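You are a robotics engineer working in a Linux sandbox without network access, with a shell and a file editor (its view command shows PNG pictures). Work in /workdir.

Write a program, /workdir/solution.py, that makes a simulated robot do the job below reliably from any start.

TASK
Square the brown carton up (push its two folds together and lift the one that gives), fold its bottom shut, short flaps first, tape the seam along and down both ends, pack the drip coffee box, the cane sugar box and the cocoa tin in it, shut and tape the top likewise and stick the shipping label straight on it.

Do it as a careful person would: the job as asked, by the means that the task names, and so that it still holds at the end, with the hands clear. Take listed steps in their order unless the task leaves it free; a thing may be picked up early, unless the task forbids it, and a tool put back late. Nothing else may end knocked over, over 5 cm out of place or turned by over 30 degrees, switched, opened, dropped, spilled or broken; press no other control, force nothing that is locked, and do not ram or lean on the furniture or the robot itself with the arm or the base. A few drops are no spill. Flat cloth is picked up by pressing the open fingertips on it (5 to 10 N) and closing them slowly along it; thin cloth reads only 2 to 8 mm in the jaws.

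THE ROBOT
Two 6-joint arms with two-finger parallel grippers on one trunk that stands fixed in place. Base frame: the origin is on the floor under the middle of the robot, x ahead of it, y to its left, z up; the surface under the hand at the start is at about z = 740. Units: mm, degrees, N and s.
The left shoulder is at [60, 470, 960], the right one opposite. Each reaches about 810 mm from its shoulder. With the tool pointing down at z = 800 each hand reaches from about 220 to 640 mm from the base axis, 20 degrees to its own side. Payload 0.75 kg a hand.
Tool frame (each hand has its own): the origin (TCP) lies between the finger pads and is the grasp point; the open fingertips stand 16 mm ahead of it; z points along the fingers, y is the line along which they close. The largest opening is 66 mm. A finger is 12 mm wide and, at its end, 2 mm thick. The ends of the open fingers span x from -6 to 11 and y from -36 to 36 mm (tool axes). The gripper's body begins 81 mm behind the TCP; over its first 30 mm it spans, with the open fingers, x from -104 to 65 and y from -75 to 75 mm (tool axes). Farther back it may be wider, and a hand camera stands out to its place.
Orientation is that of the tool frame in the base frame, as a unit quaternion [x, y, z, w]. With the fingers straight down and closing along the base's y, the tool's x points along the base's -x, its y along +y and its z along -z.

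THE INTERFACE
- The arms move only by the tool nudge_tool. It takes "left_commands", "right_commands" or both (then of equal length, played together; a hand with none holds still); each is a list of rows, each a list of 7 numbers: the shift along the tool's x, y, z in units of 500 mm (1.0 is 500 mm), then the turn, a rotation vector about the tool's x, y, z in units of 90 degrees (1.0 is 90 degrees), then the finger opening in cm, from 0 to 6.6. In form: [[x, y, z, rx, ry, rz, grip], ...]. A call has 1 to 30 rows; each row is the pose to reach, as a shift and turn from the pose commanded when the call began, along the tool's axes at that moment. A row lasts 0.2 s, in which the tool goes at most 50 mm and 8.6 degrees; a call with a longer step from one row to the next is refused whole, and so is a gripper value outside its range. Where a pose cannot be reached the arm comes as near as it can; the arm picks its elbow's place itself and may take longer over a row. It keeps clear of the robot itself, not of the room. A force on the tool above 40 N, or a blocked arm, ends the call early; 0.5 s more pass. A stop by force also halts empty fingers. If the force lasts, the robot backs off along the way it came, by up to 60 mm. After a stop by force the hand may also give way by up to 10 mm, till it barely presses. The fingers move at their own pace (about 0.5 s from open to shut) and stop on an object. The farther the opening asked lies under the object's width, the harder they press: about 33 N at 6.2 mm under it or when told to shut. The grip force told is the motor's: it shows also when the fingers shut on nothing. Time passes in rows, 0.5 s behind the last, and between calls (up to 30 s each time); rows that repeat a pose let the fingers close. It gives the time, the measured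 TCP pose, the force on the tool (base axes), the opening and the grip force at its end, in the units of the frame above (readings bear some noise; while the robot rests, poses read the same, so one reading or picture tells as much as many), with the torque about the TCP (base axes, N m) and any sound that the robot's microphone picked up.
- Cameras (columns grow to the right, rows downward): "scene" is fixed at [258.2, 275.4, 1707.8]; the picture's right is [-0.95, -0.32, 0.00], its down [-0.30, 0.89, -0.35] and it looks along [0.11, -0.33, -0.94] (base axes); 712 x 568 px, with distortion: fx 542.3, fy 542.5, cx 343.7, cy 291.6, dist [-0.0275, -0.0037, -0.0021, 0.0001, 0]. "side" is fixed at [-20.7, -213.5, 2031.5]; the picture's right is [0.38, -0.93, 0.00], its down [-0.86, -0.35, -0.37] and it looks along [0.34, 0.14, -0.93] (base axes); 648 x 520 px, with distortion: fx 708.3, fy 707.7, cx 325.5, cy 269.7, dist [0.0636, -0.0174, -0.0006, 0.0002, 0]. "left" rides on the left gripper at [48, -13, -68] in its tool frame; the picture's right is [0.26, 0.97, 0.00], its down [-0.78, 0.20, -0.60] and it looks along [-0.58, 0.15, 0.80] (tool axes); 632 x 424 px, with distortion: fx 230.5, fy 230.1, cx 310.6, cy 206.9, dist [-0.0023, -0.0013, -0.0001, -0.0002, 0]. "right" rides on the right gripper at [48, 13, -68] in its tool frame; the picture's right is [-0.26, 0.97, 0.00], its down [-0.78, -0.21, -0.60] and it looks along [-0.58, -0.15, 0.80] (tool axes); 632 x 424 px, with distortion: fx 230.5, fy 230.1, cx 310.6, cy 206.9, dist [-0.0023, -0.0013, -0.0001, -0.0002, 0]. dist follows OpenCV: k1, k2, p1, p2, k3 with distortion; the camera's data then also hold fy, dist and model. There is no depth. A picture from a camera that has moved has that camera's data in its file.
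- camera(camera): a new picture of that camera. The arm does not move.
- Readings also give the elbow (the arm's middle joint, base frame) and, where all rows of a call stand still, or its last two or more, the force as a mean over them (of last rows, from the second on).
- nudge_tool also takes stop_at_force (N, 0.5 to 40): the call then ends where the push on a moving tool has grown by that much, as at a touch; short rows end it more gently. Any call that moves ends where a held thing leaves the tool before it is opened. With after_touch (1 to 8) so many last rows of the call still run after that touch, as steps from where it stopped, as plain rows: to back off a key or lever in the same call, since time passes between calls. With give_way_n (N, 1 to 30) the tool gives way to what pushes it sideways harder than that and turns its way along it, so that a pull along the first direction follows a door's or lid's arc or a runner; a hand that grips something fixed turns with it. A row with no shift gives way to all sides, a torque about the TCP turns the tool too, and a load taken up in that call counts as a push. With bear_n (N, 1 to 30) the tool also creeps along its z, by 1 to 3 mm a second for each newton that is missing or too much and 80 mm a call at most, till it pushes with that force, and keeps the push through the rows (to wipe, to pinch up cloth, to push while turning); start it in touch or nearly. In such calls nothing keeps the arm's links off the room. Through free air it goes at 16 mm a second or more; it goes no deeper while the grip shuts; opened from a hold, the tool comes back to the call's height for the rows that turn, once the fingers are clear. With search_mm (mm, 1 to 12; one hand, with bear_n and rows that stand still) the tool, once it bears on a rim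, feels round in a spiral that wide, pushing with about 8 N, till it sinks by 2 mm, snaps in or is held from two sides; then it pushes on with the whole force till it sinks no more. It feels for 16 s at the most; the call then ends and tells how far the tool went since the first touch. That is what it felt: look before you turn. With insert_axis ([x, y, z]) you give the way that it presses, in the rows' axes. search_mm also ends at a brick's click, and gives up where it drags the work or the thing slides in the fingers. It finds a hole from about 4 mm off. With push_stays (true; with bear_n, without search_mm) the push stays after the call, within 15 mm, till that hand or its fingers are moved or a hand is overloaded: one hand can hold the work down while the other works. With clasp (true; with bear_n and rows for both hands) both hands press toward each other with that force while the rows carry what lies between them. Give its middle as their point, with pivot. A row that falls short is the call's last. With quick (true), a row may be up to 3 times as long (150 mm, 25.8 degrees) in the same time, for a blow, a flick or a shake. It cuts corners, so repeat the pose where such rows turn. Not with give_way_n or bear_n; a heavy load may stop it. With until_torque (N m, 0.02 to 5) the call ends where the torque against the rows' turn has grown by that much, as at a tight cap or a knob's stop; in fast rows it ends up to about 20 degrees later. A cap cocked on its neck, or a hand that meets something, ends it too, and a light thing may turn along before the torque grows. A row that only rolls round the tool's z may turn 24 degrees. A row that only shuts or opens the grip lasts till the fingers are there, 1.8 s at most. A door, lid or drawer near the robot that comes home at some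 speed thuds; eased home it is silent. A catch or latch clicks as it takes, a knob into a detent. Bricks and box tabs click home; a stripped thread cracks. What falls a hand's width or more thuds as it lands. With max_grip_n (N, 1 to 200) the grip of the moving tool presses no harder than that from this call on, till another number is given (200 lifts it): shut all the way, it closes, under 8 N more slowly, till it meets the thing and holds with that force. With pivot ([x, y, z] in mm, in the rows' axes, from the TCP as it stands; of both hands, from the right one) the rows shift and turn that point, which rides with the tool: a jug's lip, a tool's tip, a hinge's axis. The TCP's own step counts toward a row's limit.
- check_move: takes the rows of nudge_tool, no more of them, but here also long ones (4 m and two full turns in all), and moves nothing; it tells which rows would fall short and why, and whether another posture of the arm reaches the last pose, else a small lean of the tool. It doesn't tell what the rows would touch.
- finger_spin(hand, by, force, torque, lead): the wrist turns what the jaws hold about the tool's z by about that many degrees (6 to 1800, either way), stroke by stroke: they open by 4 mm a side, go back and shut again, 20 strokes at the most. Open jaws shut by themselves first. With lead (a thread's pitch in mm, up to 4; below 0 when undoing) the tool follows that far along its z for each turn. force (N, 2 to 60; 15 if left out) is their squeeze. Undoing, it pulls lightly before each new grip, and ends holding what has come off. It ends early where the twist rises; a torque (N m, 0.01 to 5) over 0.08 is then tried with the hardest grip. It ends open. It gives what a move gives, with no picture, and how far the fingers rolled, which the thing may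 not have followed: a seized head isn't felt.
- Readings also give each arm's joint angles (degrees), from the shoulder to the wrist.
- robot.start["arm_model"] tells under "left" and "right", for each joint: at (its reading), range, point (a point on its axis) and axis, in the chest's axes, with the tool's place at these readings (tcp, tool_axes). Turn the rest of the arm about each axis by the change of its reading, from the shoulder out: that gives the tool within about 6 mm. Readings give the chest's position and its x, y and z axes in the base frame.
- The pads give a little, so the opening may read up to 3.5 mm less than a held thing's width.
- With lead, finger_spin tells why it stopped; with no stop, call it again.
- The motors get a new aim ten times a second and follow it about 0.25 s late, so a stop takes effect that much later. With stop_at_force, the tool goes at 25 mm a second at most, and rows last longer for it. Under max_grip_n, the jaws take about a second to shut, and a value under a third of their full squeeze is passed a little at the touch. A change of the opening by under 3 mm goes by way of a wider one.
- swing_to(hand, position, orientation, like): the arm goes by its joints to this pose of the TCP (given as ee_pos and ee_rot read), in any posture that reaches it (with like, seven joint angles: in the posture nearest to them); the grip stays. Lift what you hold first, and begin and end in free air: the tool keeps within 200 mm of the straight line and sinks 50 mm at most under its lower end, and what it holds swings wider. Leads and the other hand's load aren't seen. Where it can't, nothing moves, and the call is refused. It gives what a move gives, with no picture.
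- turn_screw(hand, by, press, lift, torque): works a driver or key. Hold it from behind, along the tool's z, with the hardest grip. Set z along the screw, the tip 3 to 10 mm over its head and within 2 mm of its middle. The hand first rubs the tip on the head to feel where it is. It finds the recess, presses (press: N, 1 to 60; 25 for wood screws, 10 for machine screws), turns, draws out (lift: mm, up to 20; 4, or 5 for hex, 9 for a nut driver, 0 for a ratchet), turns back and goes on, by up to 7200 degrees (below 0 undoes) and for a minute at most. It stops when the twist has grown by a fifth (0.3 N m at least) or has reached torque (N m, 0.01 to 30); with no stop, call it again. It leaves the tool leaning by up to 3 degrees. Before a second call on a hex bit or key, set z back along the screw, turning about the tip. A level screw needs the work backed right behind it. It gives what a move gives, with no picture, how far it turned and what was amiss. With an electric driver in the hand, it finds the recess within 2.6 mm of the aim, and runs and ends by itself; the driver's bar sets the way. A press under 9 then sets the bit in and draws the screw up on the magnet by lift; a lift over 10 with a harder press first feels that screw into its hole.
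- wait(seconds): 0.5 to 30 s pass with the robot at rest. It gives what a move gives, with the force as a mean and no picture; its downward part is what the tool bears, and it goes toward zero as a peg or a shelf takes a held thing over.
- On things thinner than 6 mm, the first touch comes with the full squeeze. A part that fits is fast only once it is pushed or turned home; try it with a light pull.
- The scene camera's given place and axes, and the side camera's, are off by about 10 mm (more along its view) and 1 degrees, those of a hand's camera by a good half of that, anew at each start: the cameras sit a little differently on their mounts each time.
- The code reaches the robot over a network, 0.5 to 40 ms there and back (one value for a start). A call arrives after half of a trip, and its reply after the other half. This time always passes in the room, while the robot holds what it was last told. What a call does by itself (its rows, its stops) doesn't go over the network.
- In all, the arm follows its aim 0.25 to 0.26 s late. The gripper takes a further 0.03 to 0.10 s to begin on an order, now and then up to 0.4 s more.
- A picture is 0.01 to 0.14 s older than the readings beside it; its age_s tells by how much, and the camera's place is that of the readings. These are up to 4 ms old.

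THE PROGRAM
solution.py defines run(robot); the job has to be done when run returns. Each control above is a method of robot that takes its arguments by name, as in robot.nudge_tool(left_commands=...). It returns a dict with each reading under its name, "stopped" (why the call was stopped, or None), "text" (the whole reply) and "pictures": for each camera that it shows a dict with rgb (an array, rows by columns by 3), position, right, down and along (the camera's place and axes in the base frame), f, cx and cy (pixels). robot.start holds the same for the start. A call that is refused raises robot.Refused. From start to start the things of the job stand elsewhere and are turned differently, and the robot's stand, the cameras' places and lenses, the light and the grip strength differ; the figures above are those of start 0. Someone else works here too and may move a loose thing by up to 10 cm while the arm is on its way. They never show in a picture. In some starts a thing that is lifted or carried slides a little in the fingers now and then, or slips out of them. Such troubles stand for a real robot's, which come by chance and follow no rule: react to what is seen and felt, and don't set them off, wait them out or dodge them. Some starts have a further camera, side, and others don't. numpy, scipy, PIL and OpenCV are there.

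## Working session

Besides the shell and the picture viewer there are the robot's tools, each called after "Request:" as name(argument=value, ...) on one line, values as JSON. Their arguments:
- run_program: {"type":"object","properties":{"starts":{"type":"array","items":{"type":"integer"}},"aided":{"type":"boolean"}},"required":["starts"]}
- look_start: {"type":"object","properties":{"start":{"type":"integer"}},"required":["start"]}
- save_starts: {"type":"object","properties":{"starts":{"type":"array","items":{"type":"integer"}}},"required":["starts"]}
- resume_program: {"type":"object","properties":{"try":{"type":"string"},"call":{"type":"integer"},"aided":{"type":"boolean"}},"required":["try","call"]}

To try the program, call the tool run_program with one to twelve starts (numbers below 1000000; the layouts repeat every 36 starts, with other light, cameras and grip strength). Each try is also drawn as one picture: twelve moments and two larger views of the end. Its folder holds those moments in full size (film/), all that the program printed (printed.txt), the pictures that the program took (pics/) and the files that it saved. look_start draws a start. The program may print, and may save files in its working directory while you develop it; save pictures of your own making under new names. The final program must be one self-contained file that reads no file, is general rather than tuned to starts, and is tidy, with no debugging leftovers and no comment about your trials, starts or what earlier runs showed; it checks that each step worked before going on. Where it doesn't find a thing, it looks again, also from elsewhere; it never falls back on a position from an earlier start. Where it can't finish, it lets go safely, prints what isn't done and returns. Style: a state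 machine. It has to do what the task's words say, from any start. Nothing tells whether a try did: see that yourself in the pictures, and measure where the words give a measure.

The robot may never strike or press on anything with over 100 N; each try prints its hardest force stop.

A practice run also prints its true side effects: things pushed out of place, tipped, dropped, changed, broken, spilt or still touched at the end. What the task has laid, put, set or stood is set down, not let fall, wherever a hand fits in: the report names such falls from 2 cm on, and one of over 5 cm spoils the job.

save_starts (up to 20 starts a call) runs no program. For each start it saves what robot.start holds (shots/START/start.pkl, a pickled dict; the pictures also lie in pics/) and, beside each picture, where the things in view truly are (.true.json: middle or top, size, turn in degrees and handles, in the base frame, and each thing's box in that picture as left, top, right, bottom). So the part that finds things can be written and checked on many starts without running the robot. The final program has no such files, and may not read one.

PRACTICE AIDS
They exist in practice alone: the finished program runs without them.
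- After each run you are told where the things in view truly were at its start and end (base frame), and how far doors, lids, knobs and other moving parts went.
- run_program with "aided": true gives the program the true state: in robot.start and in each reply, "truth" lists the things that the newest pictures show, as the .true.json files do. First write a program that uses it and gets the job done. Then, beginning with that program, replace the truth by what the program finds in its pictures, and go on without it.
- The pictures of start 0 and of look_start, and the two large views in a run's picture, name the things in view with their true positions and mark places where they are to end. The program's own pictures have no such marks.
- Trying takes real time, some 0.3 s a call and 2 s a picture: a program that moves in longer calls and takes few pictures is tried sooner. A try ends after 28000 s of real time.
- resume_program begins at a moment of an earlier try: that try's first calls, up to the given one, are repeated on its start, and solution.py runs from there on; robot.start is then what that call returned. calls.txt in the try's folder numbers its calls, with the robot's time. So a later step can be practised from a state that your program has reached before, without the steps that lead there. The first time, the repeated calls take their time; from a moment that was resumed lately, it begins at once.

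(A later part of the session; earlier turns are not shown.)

```bash
cd /workdir && cat src/h_goods.py; sed -n 1,300p src/i_job.py
```

```text
# ------------------------------------------------------------------------------------- goods and label

# How a good is taken and put: the hand's pitch, its heading from a box's length or else from the arm's own plane,
# how far it may be askew to a box, how far from the middle it grips, how far along from the place it comes down,
# and how high it carries.
Way = namedtuple("Way", "pitch swing skew off_centre slant height")
GRIP_DEPTH = 14


def taking_heading(arm, good):
    """The hand lies along a box, and in the arm's own plane for the tin."""
    own = heading_of(good.origin - arm.shoulder)
    return own + wrap(good.heading - own, 180) * (good.half[0] != good.half[1])


def carry_path(arm, good, target, way):
    """The hand's poses to take a good from above and to set it down on the target frame."""
    def at(point, heading, grip, flatter=0):
        return arm.pose(point, way.pitch - flatter, heading, 0, grip)

    def high(point, heading, grip):
        return at(point * LEVEL + way.height * Z + hold, heading, grip, ramp(way.pitch, (55, 0), (70, 14)))

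    width, hold = 2 * good.half[1], (good.top - TABLE - GRIP_DEPTH) * Z
    own, along = heading_of(good.origin - arm.shoulder), taking_heading(arm, good) + way.swing
    taken, put = along + np.clip(wrap(own - along), -way.skew, way.skew), target.heading
    middle = good.at(z=TABLE) + hold
    here = middle + way.off_centre * toward(along)
    there, over = target.at(way.off_centre) + hold, target.at(way.off_centre + way.slant) + hold
    wide, loose = min(OPEN, width + 20 + way.skew), width + 10
    view = middle + pitched(taken, way.pitch) @ vec(15, 0, -62)
    return [at(view * LEVEL + (middle[2] + 120) * Z, taken, OPEN, 12), at(view, taken, OPEN),
            at(here + 24 * Z, taken, wide), at(here, taken, wide),
            at(here + 20 * Z, taken, 0), high(here, taken, 0), high(over, put, 0), at(over + 85 * Z, put, 0),
            at(over + 14 * Z, put, 0), at(there + 10 * Z, put, 0), at(there, put, 0),
            at(there + 18 * Z, put, loose), at(over + 85 * Z, put, loose), high(over, put, OPEN)]


def pick_up(hands, arm, name, path, width):
    """Where a finger lands on the good, try again a little to one side."""
    for aside in (0, 5, -5):
        above, around = (pose.shifted(aside * pose.R[:, 1]) for pose in path[2:4])
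        hands.move_one(arm, above, rows=3)
        hands.move_one(arm, around, step=8)
        if hands.lag(arm)[2] < GRIP_DEPTH - 5:
            break
        hands.move_one(arm, above)
    else:
        raise Setback(f"a finger has landed on the {name}")
    hands.grip(arm, 0, 5)
    if not width - 6 < hands.gap(arm) < width + 5:
        hands.grip(arm, OPEN)
        raise Setback(f"the {name} is not in the fingers")
    arm.holding = name
    hands.move_one(arm, path[4:7], step=25)


def set_down(hands, arm, path, width):
    hands.move_one(arm, path[6:8], step=25)
    hands.move_one(arm, path[8:11], step=10)
    name, arm.holding = arm.holding, None
    if hands.gap(arm) < width - 8:
        raise Setback(f"the {name} has slipped out")
    hands.grip(arm, width + 10)
    hands.move_one(arm, path[11:], step=20)


LABEL_SIDE = 39   # from the seam to the label's middle
LABEL_GRIPS = list(itertools.product((0, -20, -40, -60), (90, -90)))   # the hand's skew and roll


def on_label(frame, u, v, z, pitch, opening, grip):
    R = turn(frame.heading * Z) @ turn(pitch * Y) @ pitched(grip[0], 0, grip[1])
    return Pose(frame.at(u, v, z) - R @ TIP, R, opening, NONE)


def peeling(label, grip):
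    keys = [(-30, 90, 30), (-25, 25, 30), (-20, 0, 30), (15, 0, 30), (14, 12, 0), (8, 30, 0), (-10, 60, 0), (-40, 120, 0)]
    return [on_label(label, u - 50, 0, LABEL_HEIGHT + z, 20, opening, grip) for u, z, opening in keys]


def laying(top, grip):
    keys = [(-44, 90, 0), (-40, 35, 0), (-38, 12, 0), (-75, 12, 14), (-120, 80, 30)]
    return [on_label(top, u, LABEL_SIDE, z, 25, opening, grip) for u, z, opening in keys]


def label_paths(label, top):
    return [peeling(label, grip) + laying(top, grip)[:2] for grip in LABEL_GRIPS]


def lay_label(hands, paths, arrived, see_top):
    """Peel the label off by its free end, lay it on the carton's top beside the seam and press it down all over."""
    def fingers(u, z, press=0):
        return right.pose(top.at(u, LABEL_SIDE, z), 62, top.heading + 90, 0, 0, -press * Z, LOWER_EDGE)

    left, right = hands.arms
    left.tip, right.tip = TIP, LOWER_EDGE
    hands.rest(right)
    path = hands.enter(left, paths, ("feeder",))
    arrived()
    hands.move(left=path[1:3], step=15)
    hands.move(left=path[3], step=8)
    hands.grip(left, 0, 5)
    hands.move(left=path[4:7], step=6)
    hands.move(left=path[7], step=15)
    top = see_top()
    hands.rest(right)
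    path = laying(top, next(grip for grip, other in zip(LABEL_GRIPS, paths) if other is path))
    hands.move(left=path[0], step=15)
    waiting = fingers(90, 90).shifted(-80 * top.v)
    hands.enter(right, [[waiting, fingers(20, 1), fingers(-45, 1)]])
    hands.move(left=path[1], right=waiting, step=8)
    hands.move(left=path[2], step=5)
    hands.move(right=fingers(20, 30), step=30)
    hands.move(right=fingers(20, 0, 6), step=5)
    hands.grip(left, 14)
    hands.move(left=path[3], step=5)
    hands.move(left=path[4])
    hands.move(right=fingers(20, 12))
    for u in (6, -8, -22, -34, -45, 32, 43):
        for v in (-18, 18):
            hands.move(right=[fingers(u, z, press).shifted(v * top.v) for z, press in ((12, 0), (2, 0), (0, 7), (0, 7))],
                       step=12)
            hands.move(right=fingers(u, 12).shifted(v * top.v))
    hands.move(right=waiting)


# ----------------------------------------------------------------------------------------------- the job

WORK_HEADING = -56
AWAY_FROM_FEEDER = vec(365, -105, WORK_HEADING)
STRAIGHT, SPLAYED, FOLDED, SHUT = (0, 0, 0, 0), (-31, -31, -24, -24), (78, 78, 52, 52), (90, 90, 90, 90)
TRIES, SETBACKS = 4, 5

# Where each good goes along the carton, the hand's pitch for it, its grip off the middle and its slant coming down:
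# the two boxes lie on each other in one half, the tin stands in the other half.
PACKING = {COFFEE: (-42, 85, 28, 14), SUGAR: (-42, 85, 28, 14), TIN: (55, 70, 0, -8)}
SWINGS = {COFFEE: (0, 180), SUGAR: (0, 180), TIN: (0, 35, -35, 70, -70)}

# The state to go on with after a setback; the others are simply tried again.
AFTER_SETBACK = {"square": "find_carton", "stand_up": "find_carton", "turn_over": "find_carton", "shut": "check_flaps",
                 "hold": "check_flaps", "tape": "check_gun", "pack": "check_packing",
                 "stick_label": "check_label", "check_label": "stick_label"}
AFTER_GIVING_UP = {"check_gun": "check_tape"}   # giving up any other state ends the job


class Scene:
    """Where the things were last seen, and how to find them again."""

    def __init__(self, hands, eyes):
        self.hands, self.eyes = hands, eyes
        self.carton = vec(420, -150, -90)       # place and heading
        self.on_flaps, self.flaps = True, STRAIGHT
        self.outline, self.offsets = None, []   # the carton's last sighting, and the fixed camera's glances at it
        self.goods = {name: Block(430, 130, 0, *good.size[:2], TABLE + good.size[2]) for name, good in GOODS.items()}
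        self.label, self.gun = Frame(520, 190, 0), Frame(390, -550, 10)   # the gun's frame is its handle's

    @property
    def middle(self):
        return ON_FLAPS if self.on_flaps else ON_BOTTOM

    @property
    def creases(self):
        """The standing carton's frame at the height of the upper short flaps' creases."""
        return Frame(*self.carton, self.middle + SHORT_CREASE)

    @property
    def top(self):
        return Frame(*self.carton, self.middle + 52.5)

    def see_shape(self, what, guesses, height, arms):
        """Find the carton in one of the shapes guessed, each with its further unknowns; returns those as seen."""
        def seek(pictures):
            return best_of(find(shape, np.r_[self.carton, unknowns], pictures, 280) for shape, unknowns in guesses)

        self.outline = self.eyes.locate(what, seek, vec(*self.carton[:2], height), 410, arms, 0.7)
        self.carton = self.outline.x[:3].copy()
        return self.outline.x[3:]

    def see_flat(self):
        self.see_shape("flat carton", [(FLAT_CARTON, [])], TABLE, [self.hands.right])
        self.hands.blocks["carton"] = Block(*self.carton, 362, 253, TABLE + 12)
        return Frame(*self.carton)

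    def see_tube(self):
        """Find the opened carton; returns the angle between its walls."""
        self.hands.blocks["carton"] = Block(*self.carton, 230, 253, TABLE + 157)
        return self.see_shape("opened carton", [(TUBE, [90])], TABLE + 80, self.hands.arms)[0]

    def see_carton(self, arms=None):
        """Find the standing carton and how its flaps lean."""
        self.block_carton()
        guess = standing_carton(self.on_flaps), [0, *self.flaps, *[0] * 4 * self.on_flaps]
        x = self.see_shape("carton", [guess], self.middle + 15, arms or self.hands.arms)
        self.carton[2] += x[0] / 2
        self.flaps = np.minimum(x[1:5], 90)
        self.block_carton()
        return self.creases

    def block_carton(self):
        outward = FLAP * max(0, -cos_sin(min(self.flaps))[1])
        top = self.middle + LONG_CREASE + FLAP * max(cos_sin(angle)[0] for angle in self.flaps)
        self.hands.blocks["carton"] = Block(*self.carton, 2 * (OUTER_LENGTH + outward), 2 * (OUTER_WIDTH + outward), top)

    def glance(self):
        """How far the fixed camera shows the carton from its last sighting; None if it does not show it well."""
        (shape, x), picture = self.outline[:2], self.eyes.overview()
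        sighting = find(shape, x, [picture], 170)
        if sighting.quality < 0.6 or abs(wrap(sighting.x[2] - x[2], 180)) > 45:
            return None
        shown, meant = (shape.hulls(place)[0].mean(0) for place in (sighting.x, x))
        return (picture.on_plane(picture.project(shown[None], sighting.nudges[0])[0], shown[2]) - meant)[:2]

    def still_there(self):
        """Just before the hands touch the carton: see that nobody has moved it. The fixed camera has an error of its
        own, so only an offset unlike all earlier ones counts."""
        if (offset := self.glance()) is not None:
            unlike = min((norm(offset - earlier) for earlier in self.offsets), default=0)
            self.offsets.append(offset)
            if unlike > 22:
                raise Setback("the carton has been moved")

    def see_tape(self):
        """Look along the seam from both ends; returns each of the tape's spots' contrast to the card."""
        shape, x = self.outline[:2]
        contrast = np.full(len(TAPE_SPOTS), -1.0)
        for views in SEAM_VIEWS:
            for arm, view in zip(self.hands.arms, views):
                picture = self.eyes.look(arm, self.creases.at(z=-20), 370, view)
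                if picture and (sighting := fit(shape, x, [picture])).quality > 0.6:
                    top = Frame(*sighting.x[:3], self.middle + 52)
                    contrast = np.maximum(contrast, tape_contrast(picture, top, sighting.nudges[0]))
            if contrast.min() > TAPE_CONTRAST:
                break
        return contrast

    def seek_good(self, name, pictures, within=350):
        """Seek a good on either side, with some doubt about the side that it did not lie on last."""
        good, sightings = self.goods[name], []
        length, width, height = *2 * good.half, good.top - TABLE
        for size, doubt in (((length, width, height), 0), ((length, height, width), 0.12)):
            sighting = find(good_shape(name, size), vec(*good.origin[:2], good.heading), pictures, within)
            sightings.append(sighting._replace(quality=sighting.quality - doubt))
        return best_of(sightings)

    def see_good(self, name, sighting=None, enough=0.8):
        if sighting is None or sighting.quality < enough:
            sighting = self.eyes.locate(name, lambda pictures: self.seek_good(name, pictures),
                                        self.goods[name].at(z=TABLE + 20), 280, [self.hands.left])
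        length, width, height = np.ptp(sighting.shape.hulls(NONE)[0], axis=0).round()
        self.goods[name] = self.hands.blocks[name] = Block(*sighting.x, length, width, TABLE + height)

    def in_carton(self, name):
        """Look into the open carton: whether enough of a good's colour shows there."""
        box = self.creases
        for view in (VIEWS[3], VIEWS[0], VIEWS[4]):
            if picture := self.eyes.look(self.hands.left, box.origin, 270, view):
                opening = picture.filled(picture.silhouette([box.place(cuboid((-100, 100), (-70, 70), (0,)))]))
                if (picture.mask(GOODS[name].colour) & opening).sum() > 0.012 * opening.sum():
                    return True
        return False

    def seek_label(self, pictures, expected, height, within, check=None):
        return best_of(find(rigid(colour, LABEL, height, 180), vec(*expected.origin[:2], expected.heading), pictures,
                            within, check) for colour in ("white", "light"))

    def see_label(self, picture=None):
        def seek(pictures):
            return self.seek_label(pictures, self.label, LABEL_HEIGHT, 260, on_feeder)

        if picture is None or (sighting := seek([picture])).quality < 0.8:
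            sighting = self.eyes.locate("label", seek, self.label.at(z=LABEL_HEIGHT), 280, [self.hands.left])
        self.label = Frame(*sighting.x[:2], wrap(sighting.x[2], 180))
        self.hands.blocks["feeder"] = Block(*self.label.at(21)[:2], self.label.heading, 142, 120, LABEL_HEIGHT)

    def label_still_there(self):
        self.still_there()
        sighting = self.seek_label([self.eyes.snap(self.hands.left)], self.label, LABEL_HEIGHT, 130, on_feeder)
        if sighting.quality > 0.6 and norm(sighting.x[:2] - self.label.origin[:2]) > 12:
            raise Setback("the label has been moved")

    def place_gun(self, x):
        self.gun = Frame(*x)
        self.hands.blocks["gun"] = Block(*self.gun.at(89, 17)[:2], self.gun.heading, 307, 110, TABLE + 58)

    def see_gun(self, picture=None):
        def seek(pictures):
            return find(LYING_GUN, vec(*self.gun.origin[:2], self.gun.heading), pictures, 600)

        if picture is None or (sighting := seek([picture])).quality < 0.7:
            sighting = self.eyes.locate("tape gun", seek, self.gun.at(60, 12, GUN_HEIGHT), 300, [self.hands.right], 0.7)
        self.place_gun(sighting.x)

    def see_gun_pose(self):
        """Find the gun however it has come to rest; returns how."""
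        def seek(pictures):
            for handle, check in GUN_POSES.values():
                sighting = find(handle, vec(*self.gun.origin[:2], self.gun.heading), pictures, 450, check)
                if sighting.quality > 0.65:
                    break
            roll = Frame(*sighting.x, GUN_HEIGHT).place(GUN_RED[1] - GUN_HANDLE)
            in_view = pictures[0].sample(pictures[0].value > 45, roll).mean() > 0.85
            return sighting if in_view else sighting._replace(quality=min(sighting.quality, 0.45))

        sighting = self.eyes.locate("tape gun", seek, self.gun.at(90, 17, GUN_HEIGHT), 370, [self.hands.right])
        self.place_gun(sighting.x)
        return next(pose for pose, (handle, _) in GUN_POSES.items() if handle is sighting.shape)


class Job:
    """The state machine. Each state is a method that looks, acts, checks, and returns the name of the next state."""

    def __init__(self, robot):
        self.hands = Hands(robot)
        self.eyes = Eyes(self.hands)
        self.scene = Scene(self.hands, self.eyes)
        self.state = "calibrate"
        self.setbacks = Counter()
        self.todo = ["squaring the carton", "shutting the bottom", "taping the bottom",
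                     *(f"packing the {name}" for name in GOODS), "shutting the top", "taping the top", "the label"]
        self.flat_place = self.bottom_place = self.pack_place = None
        self.gun_home = self.gun_rest = self.gun_way = None   # its place, the hand's pose there, and the way up
        self.gun_out, self.strip, self.bare = False, None, None

    def run(self):
        while self.state:
            self.advance()
        self.clear_hands()
        if undone := self.todo + ["putting the tape gun back"] * self.gun_out:
            print("Not done:", ", ".join(undone))

    def advance(self):
        try:
            self.state = getattr(self, self.state)()
        except (Setback, self.hands.robot.Refused) as setback:
            print(f"{self.state}: {setback}")
            again = AFTER_SETBACK.get(self.state, self.state)
            self.state = again if self.may_repeat(self.state) else AFTER_GIVING_UP.get(self.state)
            self.clear_hands()

    def repeats(self, what):
        """How often something was repeated since the last step got done."""
        return self.setbacks[what, len(self.todo)]

    def may_repeat(self, what, times=SETBACKS):
        self.setbacks[what, len(self.todo)] += 1
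        return self.repeats(what) <= times

    def done(self, step):
        if step in self.todo:
            self.todo.remove(step)

    @property
    def side(self):
        return "bottom" if self.scene.on_flaps else "top"

    def clear_hands(self):
        """Back out, put down what is held and go to rest, as far as that can be done."""
        hands = self.hands
        for step in (self.back_out, self.put_gun_back, self.put_good_down,
                     lambda: hands.rest(hands.left), lambda: hands.rest(hands.right)):
            try:
                step()
            except (Setback, hands.robot.Refused) as setback:
                print("clearing the hands:", setback)

    def back_out(self):
        hands = self.hands
        for arm in hands.arms:
            if hands.gap(arm) < 8:
                arm.holding = None
        low = [arm for arm in hands.arms if arm.holding in GOODS or not arm.holding and hands.clearance(arm, arm.q) < 20]
        if low:
            ways = {arm: arm.goal.pushing(NONE) for arm in low}
            back = {arm: pose.shifted(-25 * pose.R[:, 2]) for arm, pose in ways.items()}
            hands.move(**{arm.name: [ways[arm], back[arm], back[arm].shifted(90 * Z)] for arm in low}, step=12)

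    # ---- getting ready

    def calibrate(self):
        for arm in self.hands.arms:
            self.hands.rest(arm)
        self.scene.see_flat()
        self.hands.rest(self.hands.right)
        self.scene.outline = self.eyes.calibrate(self.scene.carton)
        self.scene.carton = self.scene.outline.x.copy()
        self.scene.still_there()
        return "survey"

    def survey(self):
        """Find the other things, and choose places for the work that keep clear of the feeder and the gun."""
        scene = self.scene
        picture = self.eyes.look(self.hands.left, vec(440, 150, TABLE), 430, VIEWS[0])
        for name in GOODS:
            scene.see_good(name, scene.seek_good(name, [picture]))
            self.eyes.bare |= scene.goods[name].beside(self.eyes.cells) < 20
        scene.see_label(picture)
        self.eyes.look(self.hands.left, vec(400, 300, TABLE), 400, VIEWS[3])
        scene.see_gun()
        self.gun_home = scene.gun
        self.flat_place = self.free_place(385, -115, 100, (-85, -75, -95), [(0, 430, 310), (-10, 640, 190)])
        self.bottom_place = self.free_place(378, -55, 60, (WORK_HEADING,), [(0, 290, 230)])
        self.pack_place = self.free_place(375, -20, 30, (WORK_HEADING,), [(0, 270, 210)])
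        self.pack_place[2] += ramp(self.pack_place[1], (-50, 0), (-20, 6))   # the far end has to stay in the gun's reach
        return "clear_table"

    def free_place(self, x, y, leeway, headings, footprints):
        """A place near x, y where the footprints (shift along, length, width) are free."""
        def merit(place):
            blocks = [Block(*Frame(*place).at(u)[:2], place[2], length, width) for u, length, width in footprints]
            gap = min(block.gap(self.hands.blocks[name]) for block in blocks for name in ("feeder", "gun"))
            return 5 * min(gap, 0) - math.hypot(1.5 * (place[0] - x), place[1] - y) - abs(place[2] - headings[0])

        places = itertools.product(range(x - 30, x + 31, 10), range(y + 20, y - leeway - 1, -10), headings)
        return vec(*max(places, key=merit))

    def spare_room(self, good):
        """How far a good lies from where the carton and the left hand will be, how far the hand that takes it keeps
        from the splayed flaps, and how far it lies within that arm's easy reach."""
        arm, flat = self.hands.left, Frame(*self.flat_place)
        zones = [Block(*self.flat_place, 420, 300), Block(*flat.at(-250)[:2], flat.heading, 200, 190)]
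        for place in (self.bottom_place, self.pack_place):
            zones.append(Block(*Frame(*place).at(-90)[:2], place[2], 400, 190))
        heading = taking_heading(arm, good)
        hand = Block(*(good.origin + (2 * good.half[0] - 70) * toward(heading))[:2], heading, 190, 170)
        flaps = [Block(*self.pack_place, *size) for size in ((300, 150), (210, 220))]
        return min(585 - norm((good.origin - arm.shoulder) * LEVEL), *map(hand.gap, flaps), *map(good.gap, zones))
```

```bash
cd /workdir && sed -n 300,680p src/i_job.py
```

```text
        return min(585 - norm((good.origin - arm.shoulder) * LEVEL), *map(hand.gap, flaps), *map(good.gap, zones))

    def in_the_way(self, name, leeway):
        """Whether a good lacks room, and a bare spot has more."""
        room = self.spare_room(self.scene.goods[name])
        return room < -leeway and room < self.spare_room(self.bare_spot(name)) - 15

    def clear_table(self):
        """Move the goods that are in the way to the left, the nearest first."""
        goods, shoulder = self.scene.goods, self.hands.left.shoulder
        for name in sorted(GOODS, key=lambda name: norm(goods[name].origin - shoulder)):
            if self.in_the_way(name, 5) and self.may_repeat(name, 4):
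                self.park(name)
                return "clear_table"
        return "lay_out"

    def spots(self, name, *ranges):
        """The places in these ranges of x, y and heading, each with the gap that a good there leaves to other things;
        the fingers widen upward, so beside a taller thing it counts for less."""
        good = self.scene.goods[name]
        others = [block for other, block in self.hands.blocks.items() if other != name]
        for place in itertools.product(*ranges):
            spot = Block(*place, *2 * good.half, good.top)
            yield spot, min(spot.gap(other) - np.clip(0.3 * (other.top - spot.top), 0, 15) for other in others)

    def bare_spot(self, name):
        def merit(spot, gap):
            room = min(8, spot.samples()[:, 0].min() - 270, 2 * (gap - 28))
            off_table = 1 - self.eyes.bare[spot.beside(self.eyes.cells) < 8].mean()
            if room < -60 or off_table > 0.3:
                return -math.inf
            askew = abs(spot.heading - heading_of(spot.origin - self.hands.left.shoulder))
            liking = spot.origin[1] - 0.3 * spot.origin[0] - askew
            return min(room, self.spare_room(spot)) - 300 * off_table + liking / 50

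        spots = self.spots(name, range(300, 600, 20), range(190, 420, 15), (-90, -45, 0))
        return max(spots, key=lambda spot: merit(*spot))[0]

    def middle_spot(self, name):
        """A free spot that both hands reach well."""
        spots = self.spots(name, range(330, 480, 20), range(-20, 140, 20), (20, 45))
        return max(spots, key=lambda spot: 5 * min(spot[1], 35) - norm(spot[0].origin - (380, 30, 0)))[0]

    def carry_paths(self, arm, name, ways, target):
        return [carry_path(arm, self.scene.goods[name], target, way) for way in ways]

    def room_to_carry(self, arm, name, ways, target, steps=None):
        paths = [path[:steps] for path in self.carry_paths(arm, name, ways, target)]
        return self.hands.plan(arm, paths, ("carton", name)).room

    def park(self, name):
        """Carry a good to a bare spot; one that the left hand cannot take, the right hand brings nearer."""
        def on_table(spot):
            return Frame(*spot.origin[:2], spot.heading, TABLE)

        hands, scene = self.hands, self.scene
        ways = [Way(pitch, swing, skew, 0, 0, TABLE + 105)
                for skew in (0, 18) for pitch in (85, 70, 55, 42) for swing in SWINGS[name]]
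        arm, spot = hands.left, self.bare_spot(name)
        if (room := self.room_to_carry(arm, name, ways, on_table(spot), 6)) < 3:
            middle = self.middle_spot(name)
            if self.room_to_carry(hands.right, name, ways, on_table(middle)) > room + 1:
                arm, spot = hands.right, middle
        self.carry(arm, name, ways, lambda: on_table(spot))
        scene.goods[name] = hands.blocks[name] = spot
        hands.rest(hands.right)

    def carry(self, arm, name, ways, target, look_at_target=None):
        """Reach for a good, look at it from close by, take it and set it down on the frame that target() gives."""
        hands, scene = self.hands, self.scene
        arm.tip = TIP
        for _ in range(TRIES):
            before = scene.goods[name]
            hands.rest(hands.other(arm))
            path = hands.enter(arm, self.carry_paths(arm, name, ways, target()), ("carton", name))
            hands.move_one(arm, path[1], step=25)
            sighting = scene.seek_good(name, [self.eyes.snap(arm)], 130)
            if sighting.quality > 0.5 and norm(sighting.x[:2] - before.origin[:2]) < 15:
                break
            hands.move_one(arm, path[0], step=25)
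            hands.rest(hands.right)
            scene.see_good(name, sighting)
        else:
            raise Setback(f"the {name} does not stay where it was seen")
        scene.see_good(name, sighting, 0.5)
        good = scene.goods[name]
        way = min(ways, key=lambda way: arm.goal.steps_to(carry_path(arm, good, target(), way)[1], 20, 6))
        pick_up(hands, arm, name, carry_path(arm, good, target(), way), 2 * good.half[1])
        del hands.blocks[name]
        if look_at_target:
            look_at_target()
        set_down(hands, arm, carry_path(arm, good, target(), way), 2 * good.half[1])

    def put_good_down(self):
        """Set a good that is still in a hand down on a free spot."""
        hands = self.hands
        for arm, free_spot in zip(hands.arms, (self.bare_spot, self.middle_spot)):
            if (name := arm.holding) in GOODS:
                spot, pitch = free_spot(name), -math.degrees(math.asin(arm.goal.R[2, 2]))
                target = Frame(*spot.origin[:2], spot.heading, TABLE)
                path = carry_path(arm, spot, target, Way(pitch, 0, 0, 0, 0, TABLE + 202))
                hands.move_one(arm, arm.goal.shifted(max(0, path[6].p[2] - arm.goal.p[2]) * Z))
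                set_down(hands, arm, path, 2 * spot.half[1])
                self.scene.goods[name] = hands.blocks[name] = spot

    def lay_out(self):
        """Drag the flat carton to where both hands reach its folds."""
        self.hands.rest(self.hands.left)
        for _ in range(TRIES):
            flat = self.scene.see_flat()
            miss = self.scene.carton - self.flat_place
            if norm(miss[:2]) < 18 and abs(miss[2]) < 7:
                return "square"
            drag_flat(self.hands, flat, Frame(*self.flat_place))
        raise Setback("the flat carton does not go to its place")

    # ---- squaring and standing up

    def square(self):
        flat = Frame(*self.scene.carton)
        crease = spring_open(self.hands, flat, self.scene.still_there)
        self.scene.carton = vec(*flat.at(-63)[:2], flat.heading)
        bend_over(self.hands, crease, flat.heading, 14)
        return "stand_up"

    def stand_up(self):
        """Turn the squared carton onto its top flaps."""
        angle = self.scene.see_tube()
        tube = Frame(*self.scene.carton)
        if angle < 80:
            bend_over(self.hands, tube.at(105, 0, TABLE + 2.5), tube.heading, angle)
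            raise Setback("the carton had sprung back")
        self.done("squaring the carton")
        start, end = tube.at(75 * cos_sin(angle)[0])[:2], self.bottom_place
        keys = [(*start, TABLE + 88, tube.heading, 0, 21), (*start, TABLE + 183, tube.heading, 0, 7),
                (*(start + end[:2]) / 2, TABLE + 175, (tube.heading + end[2]) / 2, -45, 0),
                (*end[:2], ON_FLAPS + 50, end[2], -90, 3.5), (*end[:2], ON_FLAPS - 1, end[2], -90, 7)]
        clasp_and_carry(self.hands, [(keys, (45,)), (keys, (-45,))], self.scene.still_there)
        self.scene.carton, self.scene.flaps = end.copy(), STRAIGHT
        return "shut"

    def find_carton(self):
        """See how the carton lies after a setback, and go on from there."""
        scene, taped = self.scene, "shutting the bottom" not in self.todo
        guesses = [(standing_carton(True), [0, *SHUT, *STRAIGHT])] if taped else [
            (FLAT_CARTON, []), (TUBE, [90]), (TUBE, [50]), (standing_carton(True), [0] * 9)]
        self.hands.blocks["carton"] = Block(*scene.carton, 330, 330, TABLE + (180 if taped else 255))
        scene.see_shape("carton", guesses, TABLE + 80, self.hands.arms)
        if not taped:
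            return "lay_out" if scene.outline.shape is FLAT_CARTON else "stand_up" if scene.outline.shape is TUBE else "shut"
        if scene.see_tape()[3:-3].max() > 2 * TAPE_CONTRAST:
            return "turn_over"
        scene.on_flaps, scene.flaps = False, STRAIGHT
        return "splay"

    def at_work_place(self):
        """Look at the standing carton, and carry it back to its place if it has strayed."""
        scene, place = self.scene, self.bottom_place if self.scene.on_flaps else self.pack_place
        for _ in range(2):
            box = scene.see_carton()
            if norm(scene.carton[:2] - place[:2]) < 40 and abs(scene.carton[2] - place[2]) < 15:
                break
            keys = [(*pose[:2], scene.middle + z, pose[2], 0, 25)
                    for pose, z in ((scene.carton, 0), (scene.carton, 15), (place, 15), (place, -1))]
            clasp_and_carry(self.hands, [(keys, (0, 180))], scene.still_there)
            scene.carton = place.copy()
        else:
            box = scene.see_carton()
        return box

    # ---- shutting and taping

    def shut(self):
        box = self.at_work_place()
        fold_flaps(self.hands, box, self.scene.flaps, 114 if self.scene.on_flaps else 104, self.scene.still_there)
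        self.scene.flaps = FOLDED
        return "check_flaps"

    def check_flaps(self):
        """The long flaps have to lie over the short ones; if not, they are opened and folded again."""
        self.at_work_place()
        long_flaps = self.scene.flaps[2:]
        if min(long_flaps) > 25:
            self.bare = np.ones(len(TAPE_SPOTS), bool)
            return "hold"
        if not self.may_repeat("folding", 3):
            return None
        return "splay" if max(long_flaps) > 8 else "shut"

    def hold(self):
        hands, scene = self.hands, self.scene
        hold_shut(hands, scene.creases)
        scene.flaps = SHUT
        scene.see_carton([hands.right])
        if hands.tip(hands.left)[2] > scene.creases.origin[2] + 19:
            raise Setback("the flaps do not go down")
        self.done(f"shutting the {self.side}")
        return "tape"

    def take_gun(self):
        """Returns the grip on it."""
        hands, scene, arm = self.hands, self.scene, self.hands.right

        def approach():
            lifts = [gun_lift(scene.gun, twist, x) for twist in (0, 7, 14, 21, 28) for x in (520, 545)]
            return hands.enter(arm, [[lift[0].shifted(130 * Z).opened(OPEN), lift[0].shifted(30 * Z).opened(46), *lift]
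                                     for lift in lifts], ("gun",))

        arm.tip = TIP
        for _ in range(TRIES):
            approach()
            before = scene.gun.origin
            scene.see_gun(self.eyes.snap(arm))
            if norm(scene.gun.origin - before) < 20:
                break
        _, above, *lift = approach()
        hands.move(right=above)
        hands.move(right=lift[0].shifted(-11 * Z).opened(above.grip), step=6)
        if hands.tip(arm)[2] > TABLE + 15:
            raise Setback("a finger has landed on the gun")
        lift = [pose.shifted((hands.tip(arm)[2] - TABLE) * Z) for pose in lift]
        hands.move(right=lift[0].opened(above.grip), rows=3)
        grip_handle(hands)
        if not self.gun_rest:
            self.gun_home, self.gun_rest = scene.gun, lift[0]
        arm.holding, self.gun_way, self.gun_out = "gun", lift[1:2], True
        hands.move(right=lift[1], step=15)
        grip = shifted_grip(GUN_GRIP, measure_grip(self.eyes, GUN_GRIP, vec(8, 4, 1, 2)))
        self.gun_way = lift[1:]
        hands.move(right=lift[2:-2])
        bear_gun(arm, GUN_GRIP)
        hands.move(right=lift[-2:], step=15)
        return grip

    def put_gun_back(self):
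        hands, arm = self.hands, self.hands.right
        if arm.holding == "gun":
            way = self.gun_way[::-1]
            if self.strip:
                self.strip.leave()
            hands.move(right=way[0], step=30)
            hands.move(right=way[:2], step=15)
            arm.load, arm.tip = None, TIP
            hands.move(right=[*way[2:], self.gun_rest], step=15)
            arm.holding = None
            hands.grip(arm, 46)
            hands.move(right=arm.goal.shifted(130 * Z), step=30)
        arm.load = self.strip = None

    def tape(self):
        hands = self.hands
        self.strip = TapeRun(self.eyes, self.scene.creases, self.take_gun(), self.bare)
        self.strip.up_the_end()
        self.strip.along_the_seam()
        self.strip.down_the_end()
        self.put_gun_back()
        hands.move(left=hands.left.goal.pushing(NONE).shifted(70 * Z))
        return "check_gun"

    def check_gun(self):
        """The gun has to lie as it was found; one that has slipped from the fingers is laid back."""
        pose = self.scene.see_gun_pose()
        gun, home = self.scene.gun, self.gun_home
        self.gun_out = bool(pose != "hub up" or norm(gun.at(90) - home.at(90)) > 45
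                            or abs(wrap(gun.heading - home.heading)) > 25)
        if not self.gun_out or not self.may_repeat("laying the gun back"):
            return "check_tape"
        if pose == "on edge":
            tip_gun_over(self.hands, gun)
        else:
            rehang_gun(self.hands, gun, home, pose == "hub down")
            self.scene.gun = home
        return "check_gun"

    def check_tape(self):
        """Tape again while there are gaps."""
        self.at_work_place()
        if min(self.scene.flaps[2:]) < 75:
            return "check_flaps" if self.may_repeat("taping", 3) else None
        contrast = self.scene.see_tape()
        self.bare = (contrast >= 0) & (contrast < TAPE_CONTRAST)
        if not self.bare.any():
            self.done(f"taping the {self.side}")
        elif self.may_repeat("taping", 3):
            return "hold"
        elif self.bare.sum() > 3:
            return None
        return "turn_over" if self.scene.on_flaps else "stick_label"

    # ---- packing

    def turn_over(self):
        scene = self.scene
        (*start, heading), end = scene.carton, self.pack_place
        near_feeder = Block(*end[:2], -65, 230, 320).gap(self.hands.blocks["feeder"]) < 0
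        high, rolls = ON_FLAPS + (110 if near_feeder else 55), (0, 20, -20, 45, -45, 135, -135, 160, -160, 180)
        clasp_and_carry(self.hands, [
            ([(*start, ON_FLAPS, heading, 0, pitch), (*(start + end[:2]) / 2, high, -65, 0, 10),
              (*end[:2], high, -65, way, 10), (*end[:2], ON_BOTTOM + 1, end[2], way, 25)], rolls)
            for way in (180, -180) for pitch in (15, 28)], scene.still_there)
        scene.carton, scene.on_flaps, scene.flaps = end.copy(), False, STRAIGHT
        return "splay"

    @property
    def unpacked(self):
        return [name for name in GOODS if f"packing the {name}" in self.todo]

    def splay(self):
        box = self.at_work_place()
        splay_flaps(self.hands, box, self.scene.flaps, self.scene.still_there)
        self.scene.flaps = SPLAYED
        return "pack" if self.unpacked and not self.scene.on_flaps else "shut"

    def pack(self):
        hands, scene, name = self.hands, self.scene, self.unpacked[0]
        u, pitch, off_centre, slant = PACKING[name]
        floor = 7 + (scene.goods[COFFEE].top if name == SUGAR else TABLE)
        ways = [Way(pitch, swing, 0, off_centre, slant, TABLE + 202) for swing in SWINGS[name]]

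        def target():
            return Frame(*scene.creases.at(u)[:2], scene.carton[2], floor)

        def look_at_target():
            scene.see_carton([hands.right])
            hands.rest(hands.right)

        awkward = (self.repeats("pack") > 1 + self.repeats("parking") or self.in_the_way(name, 15)
                   or self.room_to_carry(hands.left, name, ways, target(), 6) < 1
                   or self.room_to_carry(hands.left, name, ways, target()) < -5)
        if awkward and self.may_repeat("parking", 3):
            self.park(name)
            return "pack"
        self.carry(hands.left, name, ways, target, look_at_target)
        return "check_packing"

    def check_packing(self):
        name = self.unpacked[0]
        if self.scene.in_carton(name):
            self.hands.blocks.pop(name, None)
            self.done(f"packing the {name}")
        else:
            self.scene.see_good(name)
            if not self.may_repeat("packing"):
                return None
        return "pack" if self.unpacked else "shut"

    # ---- the label

    def stick_label(self):
        def see_top():
            scene.see_carton([hands.right])
            return scene.top

        hands, scene = self.hands, self.scene
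        scene.see_label()
        if hands.plan(hands.left, label_paths(scene.label, scene.top), ("feeder",)).room < -2:
            self.pack_place = AWAY_FROM_FEEDER
            self.at_work_place()
        lay_label(hands, label_paths(scene.label, scene.top), scene.label_still_there, see_top)
        return "check_label"

    def check_label(self):
        scene = self.scene
        box = self.at_work_place()
        meant = Frame(*box.at(0, LABEL_SIDE)[:2], box.heading)
        x = self.eyes.locate("label on the carton", lambda pictures: scene.seek_label(pictures, meant, ON_BOTTOM + 53, 70),
                             meant.at(z=ON_BOTTOM + 53), 260, [self.hands.left], 0.7).x
        if abs(x[2] - box.heading) < 8:
            self.done("the label")
        return None


def run(robot):
    Job(robot).run()
```

```bash
cd /workdir && cat dev/harness.py && cat tools/o.sh tools/s.sh && ls runs | tail -30
```

```text
# ======== development harness (not part of the final program)
import os, pickle, builtins, time, traceback
np.set_printoptions(precision=1, suppress=True, linewidth=200)
_out = open('out.txt', 'a', buffering=1) if 'runs' in os.getcwd() else None
def log(*a, **k): builtins.print(*a, file=_out, **k)
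def print(*a, **k): log('!!', *a, **k); _out and builtins.print(*a, **k)
class Spy:
    def __init__(s, robot, n=0):
        s.r, s.n, s.start, s.Refused, s.T, s.now, s.log, s.t = robot, n, robot.start, robot.Refused, {}, {}, [], 0; s.note(robot.start)
    def note(s, r):
        t = r.get('truth') or []; s.now = {x['name']: x for x in (t['things'] if isinstance(t, dict) else t)}
        for k, x in s.now.items():
            if k in s.T and 'centre' in x and (k == 'brown carton' or 'carton' not in k) and k != 'leaflet' and (d := norm(vec(*x['centre']) - s.T[k]['centre'])) > 25 and min(norm(vec(*r.get(a + '_ee_pos', (0, 0, 0))) - x['centre']) for a in ('left', 'right')) > (60 if 'gun' not in k and 'carton' not in k else 230) and 'left_ee_pos' in r: log(f'  MOVED {s.n}', k, np.round(s.T[k]['centre']), '->', np.round(x['centre']))
        s.T.update(s.now); s.t = r.get('time', s.t)
    def __getattr__(s, name):
        if name.startswith('__'): raise AttributeError(name)
        def call(**k):
            s.n += 1
            try: r = getattr(s.r, name)(**k)
            except s.Refused as e: log(f'  REFUSED {s.n}', str(e)[:150]); raise
            s.note(r); s.log.append((s.n, name, {k: v for k, v in r.items() if k != 'pictures'}))
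            for l in r['text'].split('\n'):
                if 'out of reach' in l: log(f'  SHORT {s.n}', l[:5], l[50:190])
                if l.startswith('stopped'): log(f'  STOP {s.n}', l[8:100])
                if l.startswith('heard') and re.sub('rip|snap|[, ]', '', l[6:]): log(f'  SOUND {s.n}', l[6:80])
            return r
        return call
SPY = JOB = None
def flapstate():
    return ' '.join(f"{''.join(w[0] for w in n.split()[2:])}={t['now']:.0f}" for n, t in sorted(SPY.now.items()) if 'now' in t and 'carton' in n and abs(t['now']) > 2.5 and abs(t['now'] - 90) > 1.5 and 'back wall' not in n and 'right wall' not in n)
def true_carton():
    T = SPY.T
    try:
        p, q = vec(*T['brown carton back wall']['pivot']), vec(*T['brown carton left wall']['pivot']); u = unit(p - q)
        v = unit(q - vec(*T['brown carton left wall']['centre']) - 1.75 * u); return np.r_[(p + q) / 2 - 75 * v, heading_of(u)]
    except KeyError: return np.zeros(4)
def hook(owner, name):
    def deco(f):
        old = owner[name] if isinstance(owner, dict) else getattr(owner, name)
        def new(*a, **k): return f(old, *a, **k)
        owner.__setitem__(name, new) if isinstance(owner, dict) else setattr(owner, name, new)
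    return deco
@hook(Hands, 'move')
def _(old, s, left=None, right=None, **k):
    try: old(s, left, right, **k)
    finally:
        log(f'   m{SPY.n}', *[f"{a.name[0]} {s.tip(a).round().astype(int)} e{s.lag(a).round().astype(int)} F{np.round(s.reading[a.name+'_contact_force']).astype(int)} g{s.gap(a):.0f}" + (f" D{d:.0f}" if (d := norm(a.order.p - s.reading[a.name+'_ee_pos'])) > 45 else '')
                            for a, p in zip(s.arms, (left, right)) if p is not None], flapstate())
@hook(Hands, 'enter')
def _(old, s, arm, paths, touching=('carton',)):
    p = s.plan(arm, paths, touching); log(f'  enter {SPY.n} {arm.name} room {p.room:.0f} option', [k for k, x in enumerate(paths) if x is p.path], None if p.q is None else p.q.round().astype(int))
    return old(s, arm, paths, touching)
PICS = []
@hook(Eyes, 'shoot')
def _(old, s, camera):
    r = old(s, camera); r[0]['n'] = SPY.n; return r
@hook(Picture, '__init__')
def _(old, s, shot, *a): old(s, shot, *a); s.n = shot.get('n', 0); PICS.append((s.n, s.p, s.R))
@hook(Picture, 'remounted')
def _(old, s, *a): old(s, *a); PICS.append((s.n, s.p, s.R)); return s
def overlay(shape, r, pictures):
    for k, p in enumerate(pictures):
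        f = f'see_{p.n:04d}.jpg'; im = cv2.imread(f) if os.path.exists(f) else np.clip(p.rgb - 4, 0, 255).astype('u1')[..., ::-1].copy()
        for q in p.silhouette(shape.hulls(r.x), None if r.nudges is None else r.nudges[k]):
            cv2.polylines(im, [(np.clip(q, -2000, 2000) * 16).round().astype('i4')], True, (0, 255, 0) if r.quality > .6 else (0, 0, 255), 1, cv2.LINE_AA, 4)
        cv2.imwrite(f, im)
@hook(globals(), 'find')
def _(old, shape, expected, pictures, *a):
    t = time.process_time(); r = old(shape, expected, pictures, *a); overlay(shape, r, pictures)
    log(f'  find {[p.n for p in pictures]} {shape.colour} q {r.quality:.2f}', r.x, f'{time.process_time() - t:.1f}s'); return r
@hook(globals(), 'fit')
def _(old, shape, guess, pictures, cov=None):
    r = old(shape, guess, pictures, cov)
    if cov is not None or shape.spread[0] < 10: overlay(shape, r, pictures); log(f'  fit {[p.n for p in pictures]} q {r.quality:.2f}', r.x)
    return r
@hook(Eyes, 'calibrate')
def _(old, s, flat):
    x = old(s, flat)
    for a in s.hands.arms: log('  cal', a.name, a.zero, a.mount)
    return x
@hook(Scene, 'see_flat')
def _(old, s, *a):
    r = old(s, *a); t = SPY.T.get('brown carton back wall')
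    if t: u = unit((vec(*t['pivot']) - SPY.T['brown carton left wall']['pivot']) * LEVEL); log('  = flat', s.carton, 'err', s.carton - np.r_[(t['pivot'] - 180 * u)[:2], heading_of(u)])
    return r
@hook(Scene, 'see_carton')
def _(old, s, *a):
    r = old(s, *a); t = true_carton(); log('  = carton', s.carton, 'flaps', np.round(s.flaps).astype(int), *(['err', s.carton[:2] - t[:2], '%.1f' % wrap(s.carton[2] - t[3], 180), 'z %.0f' % t[2], flapstate()] if SPY.T else [])); return r
@hook(Scene, 'see_good')
def _(old, s, name, *a):
    old(s, name, *a); t = SPY.T.get(name); g = s.goods[name]
    if t: log('  =', name, g.origin[:2], 'err', g.origin[:2] - t['centre'][:2], '%.0f' % wrap(g.heading - t['yaw'], 1 if 'tin' in name else 180))
@hook(Scene, 'see_label')
def _(old, s, *a):
    old(s, *a); t = SPY.T.get('shipping label'); g = s.label
    if t: log('  = label', g.origin[:2], 'err', g.origin[:2] - t['centre'][:2], '%.1f' % wrap(g.heading - t['yaw'] - 90, 180))
@hook(Scene, 'see_gun_pose')
def _(old, s):
    r = old(s); t = SPY.T.get('red tape gun'); log('  = pose', r, s.gun.origin[:2], round(s.gun.heading), *(['true', t['handles'][0], t['yaw'], t['tilt']] if t else [])); return r
@hook(Scene, 'see_gun')
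def _(old, s, *a):
    old(s, *a); t = SPY.T.get('red tape gun'); g = s.gun
    if t: log('  = gun', g.origin[:2], 'err', (g.at(230.5 - 197, 0) - Frame(*t['centre'][:2], t['yaw']).at(141.5 - 197, 33 - 50.5))[:2], '%.1f' % wrap(g.heading - t['yaw']))
def true_roller(s):
    g = SPY.now.get('red tape gun')
    if not g: return ''
    from scipy.optimize import least_squares
    c, h = vec(*g['centre']), vec(*g['handles'][0]); G0 = s.hands.where(s.arm).R @ GUN_GRIP[1].T
    G = turn(least_squares(lambda x: np.r_[c + turn(x) @ G0 @ vec(-93.3, -17.2, 0) - h, 100 * ((turn(x) @ G0)[:, 2] @ G0[:, 1])], np.zeros(3)).x) @ G0
    t = true_carton(); u = toward(s.box.heading + wrap(t[3] - s.box.heading, 180)); o = c + G @ vec(141.5, -50.5, 0) - t[:3] - 52 * Z
    return 'true %.0f %.0f v %.0f psi %.0f' % (-o @ u, o[2], o @ np.cross(Z, u), math.degrees(math.atan2(-G[2, 0], G[:, 0] @ u)))
@hook(TapeRun, 'go')
def _(old, s, *keys, **k):
    n = len(s.hands.sounds); r = old(s, *keys, **k); log(f'   t{SPY.n}', true_roller(s), 'est %.0f %.0f' % tuple(s.place), 'want', *np.round(s.key).astype(int), 'gap %.1f' % s.hands.gap(s.arm), *s.hands.sounds[n:]); return r
@hook(Scene, 'see_tape')
def _(old, s):
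    r = old(s); log('  = tape', *(f'{100 * x:.0f}' for x in r)); return r
@hook(Scene, 'in_carton')
def _(old, s, name):
    r = old(s, name); t = SPY.T.get(name); b = s.creases; c = true_carton(); log('  = in carton', name, r, *([np.round([(t['centre'] - c[:3]) @ b.u, (t['centre'] - c[:3]) @ b.v, t['centre'][2]]), 'yaw %.0f' % wrap(t['yaw'] - c[3], 180)] if t else [])); return r
@hook(globals(), 'measure_grip')
def _(old, eyes, grip, spread):
    r = old(eyes, grip, spread); GRIPS.append((SPY.n, grip, r, eyes.hands.where(eyes.hands.right)[:2], SPY.now.get('red tape gun'))); return r
GRIPS = []
@hook(Job, 'advance')
def _(old, s):
    robot, s.hands.robot = s.hands.robot, None
    pickle.dump((plain(s), SPY.T), open(f'state_{SPY.n}.pkl', 'wb')); s.hands.robot = robot
    log(f'# {SPY.n} {s.state} t={SPY.t:.0f} real={time.time() - T0:.0f}')
    if s.state in STOP: s.state = None; s.todo = []; return
    old(s)
def plain(o, seen=None):
    """classes of this file by name, so that a later version can load them"""
    if isinstance(o, tuple) and hasattr(o, '_fields'): return ('@nt', type(o).__name__, [plain(x) for x in o])
    if isinstance(o, Eyes): return ('@eyes', o.bare, o.slack is CAMERA_SLACK)
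    if isinstance(o, Hands): return ('@hands', [plain(a) for a in o.arms], plain(o.blocks), {k: v for k, v in o.reading.items() if k != 'pictures'})
    if isinstance(o, (Job, Arm, Frame)): return ('@', type(o).__name__, plain(o.__dict__))
    if isinstance(o, Scene): return {k: plain(v) for k, v in o.__dict__.items() if k not in ('hands', 'eyes', 'outline')} | dict(outline=o.outline and o.outline.x)
    if isinstance(o, Counter): return o
    if isinstance(o, dict): return {k: plain(v) for k, v in o.items()}
    if isinstance(o, list): return [plain(x) for x in o]
    return o
def revive(o):
    if isinstance(o, tuple) and o and isinstance(o[0], str) and o[0] == '@nt': return globals()[o[1]](*map(revive, o[2]))
    if isinstance(o, tuple) and o and isinstance(o[0], str) and o[0] == '@': x = object.__new__(globals()[o[1]]); x.__dict__.update(revive(o[2])); return x
    if isinstance(o, Counter): return o
    if isinstance(o, dict): return {k: revive(v) for k, v in o.items()}
    if isinstance(o, list): return [revive(x) for x in o]
    return o
STOP = (); RESUME = None; STATE = None; T0 = time.time()
def run(robot):
    global SPY, JOB
    SPY = Spy(robot, RESUME[1] if RESUME else 0); JOB = job = Job(SPY)
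    if RESUME:
        d, T = pickle.load(open(f'/workdir/runs/{RESUME[0]}/state_{RESUME[1]}.pkl', 'rb')); d = d[2]; h, e = d.pop('hands'), d.pop('eyes'); SPY.T = {**T, **SPY.T}
        job.scene.__dict__.update(revive(d.pop('scene'))); job.__dict__.update(revive(d)); job.eyes.bare = e[1]; x = job.scene.outline; job.scene.outline = None if x is None else Sighting({3: FLAT_CARTON, 4: TUBE, 8: standing_carton(False), 12: standing_carton(True)}[len(x)], x, 1, None); job.eyes.slack = CAMERA_SLACK if e[2] else LOOSE_CAMERA_SLACK
        for a, b in zip(job.hands.arms, revive(h[1])): a.__dict__.update(b.__dict__)
        job.hands.blocks = revive(h[2]); job.hands.reading = {**h[3], **job.hands.reading}; job.state = STATE or job.state; job.setbacks.clear()
    try: job.run()
    except Exception: log(traceback.format_exc()); raise
    finally: log(f'# {SPY.n} end t={SPY.t:.0f} real={time.time() - T0:.0f}'); pickle.dump((SPY.log, PICS), open('log.pkl', 'wb')); pickle.dump(GRIPS, open('grips.pkl', 'wb'))
# tools/o.sh RUN [from-state-call] [to]  : out.txt between calls
awk -v a=${2:-0} -v b=${3:-99999} '{if(match($0,/^(# |   [mt])[0-9]+/)){s=substr($0,RSTART,RLENGTH);gsub(/[^0-9]/,"",s);n=s+0} if(n>=a&&n<=b)print}' /workdir/runs/$1/out.txt | sed -E 's/\[ +/[/g; s/ +/ /g; s/ \]/]/g' | cut -c1-${W:-160}
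# tools/s.sh RUNNO : short summary of a batch
for d in /workdir/runs/$1_start*; do echo "== ${d##*/} $(grep '^#' $d/out.txt | tail -1)"; grep -E '^(!!|  = tape|  MOVED|  STOP|  SOUND|  REFUSED|  SHORT|  = in carton.*False|Trace|[A-Za-z]*Error)' $d/out.txt | sed -E 's/\[ +/[/g; s/ +/ /g' | cut -c1-${W:-110} | head -${N:-14}; done
060_start28
060_start35
060_start9
061_start0
062_start7
063_start13
064_start13
065_start13
066_start22
067_start20
067_start21
067_start23
067_start26
068_start20
068_start23
068_start26
069_start26
070_start20
070_start21
070_start23
070_start26
070_start27
070_start30
070_start31
070_start32
070_start34
070_start36
070_start38
070_start39
071_start21
```

```bash
cd /workdir && for d in runs/070_*; do echo $d; grep -A8 -m1 -E '^# [0-9]+ square' $d/printed.txt | grep -E '^ *m' | head -5 | cut -c1-200; done
```

```text
runs/070_start20
runs/070_start21
runs/070_start23
runs/070_start26
runs/070_start27
runs/070_start30
runs/070_start31
runs/070_start32
runs/070_start34
runs/070_start36
runs/070_start38
runs/070_start39
```

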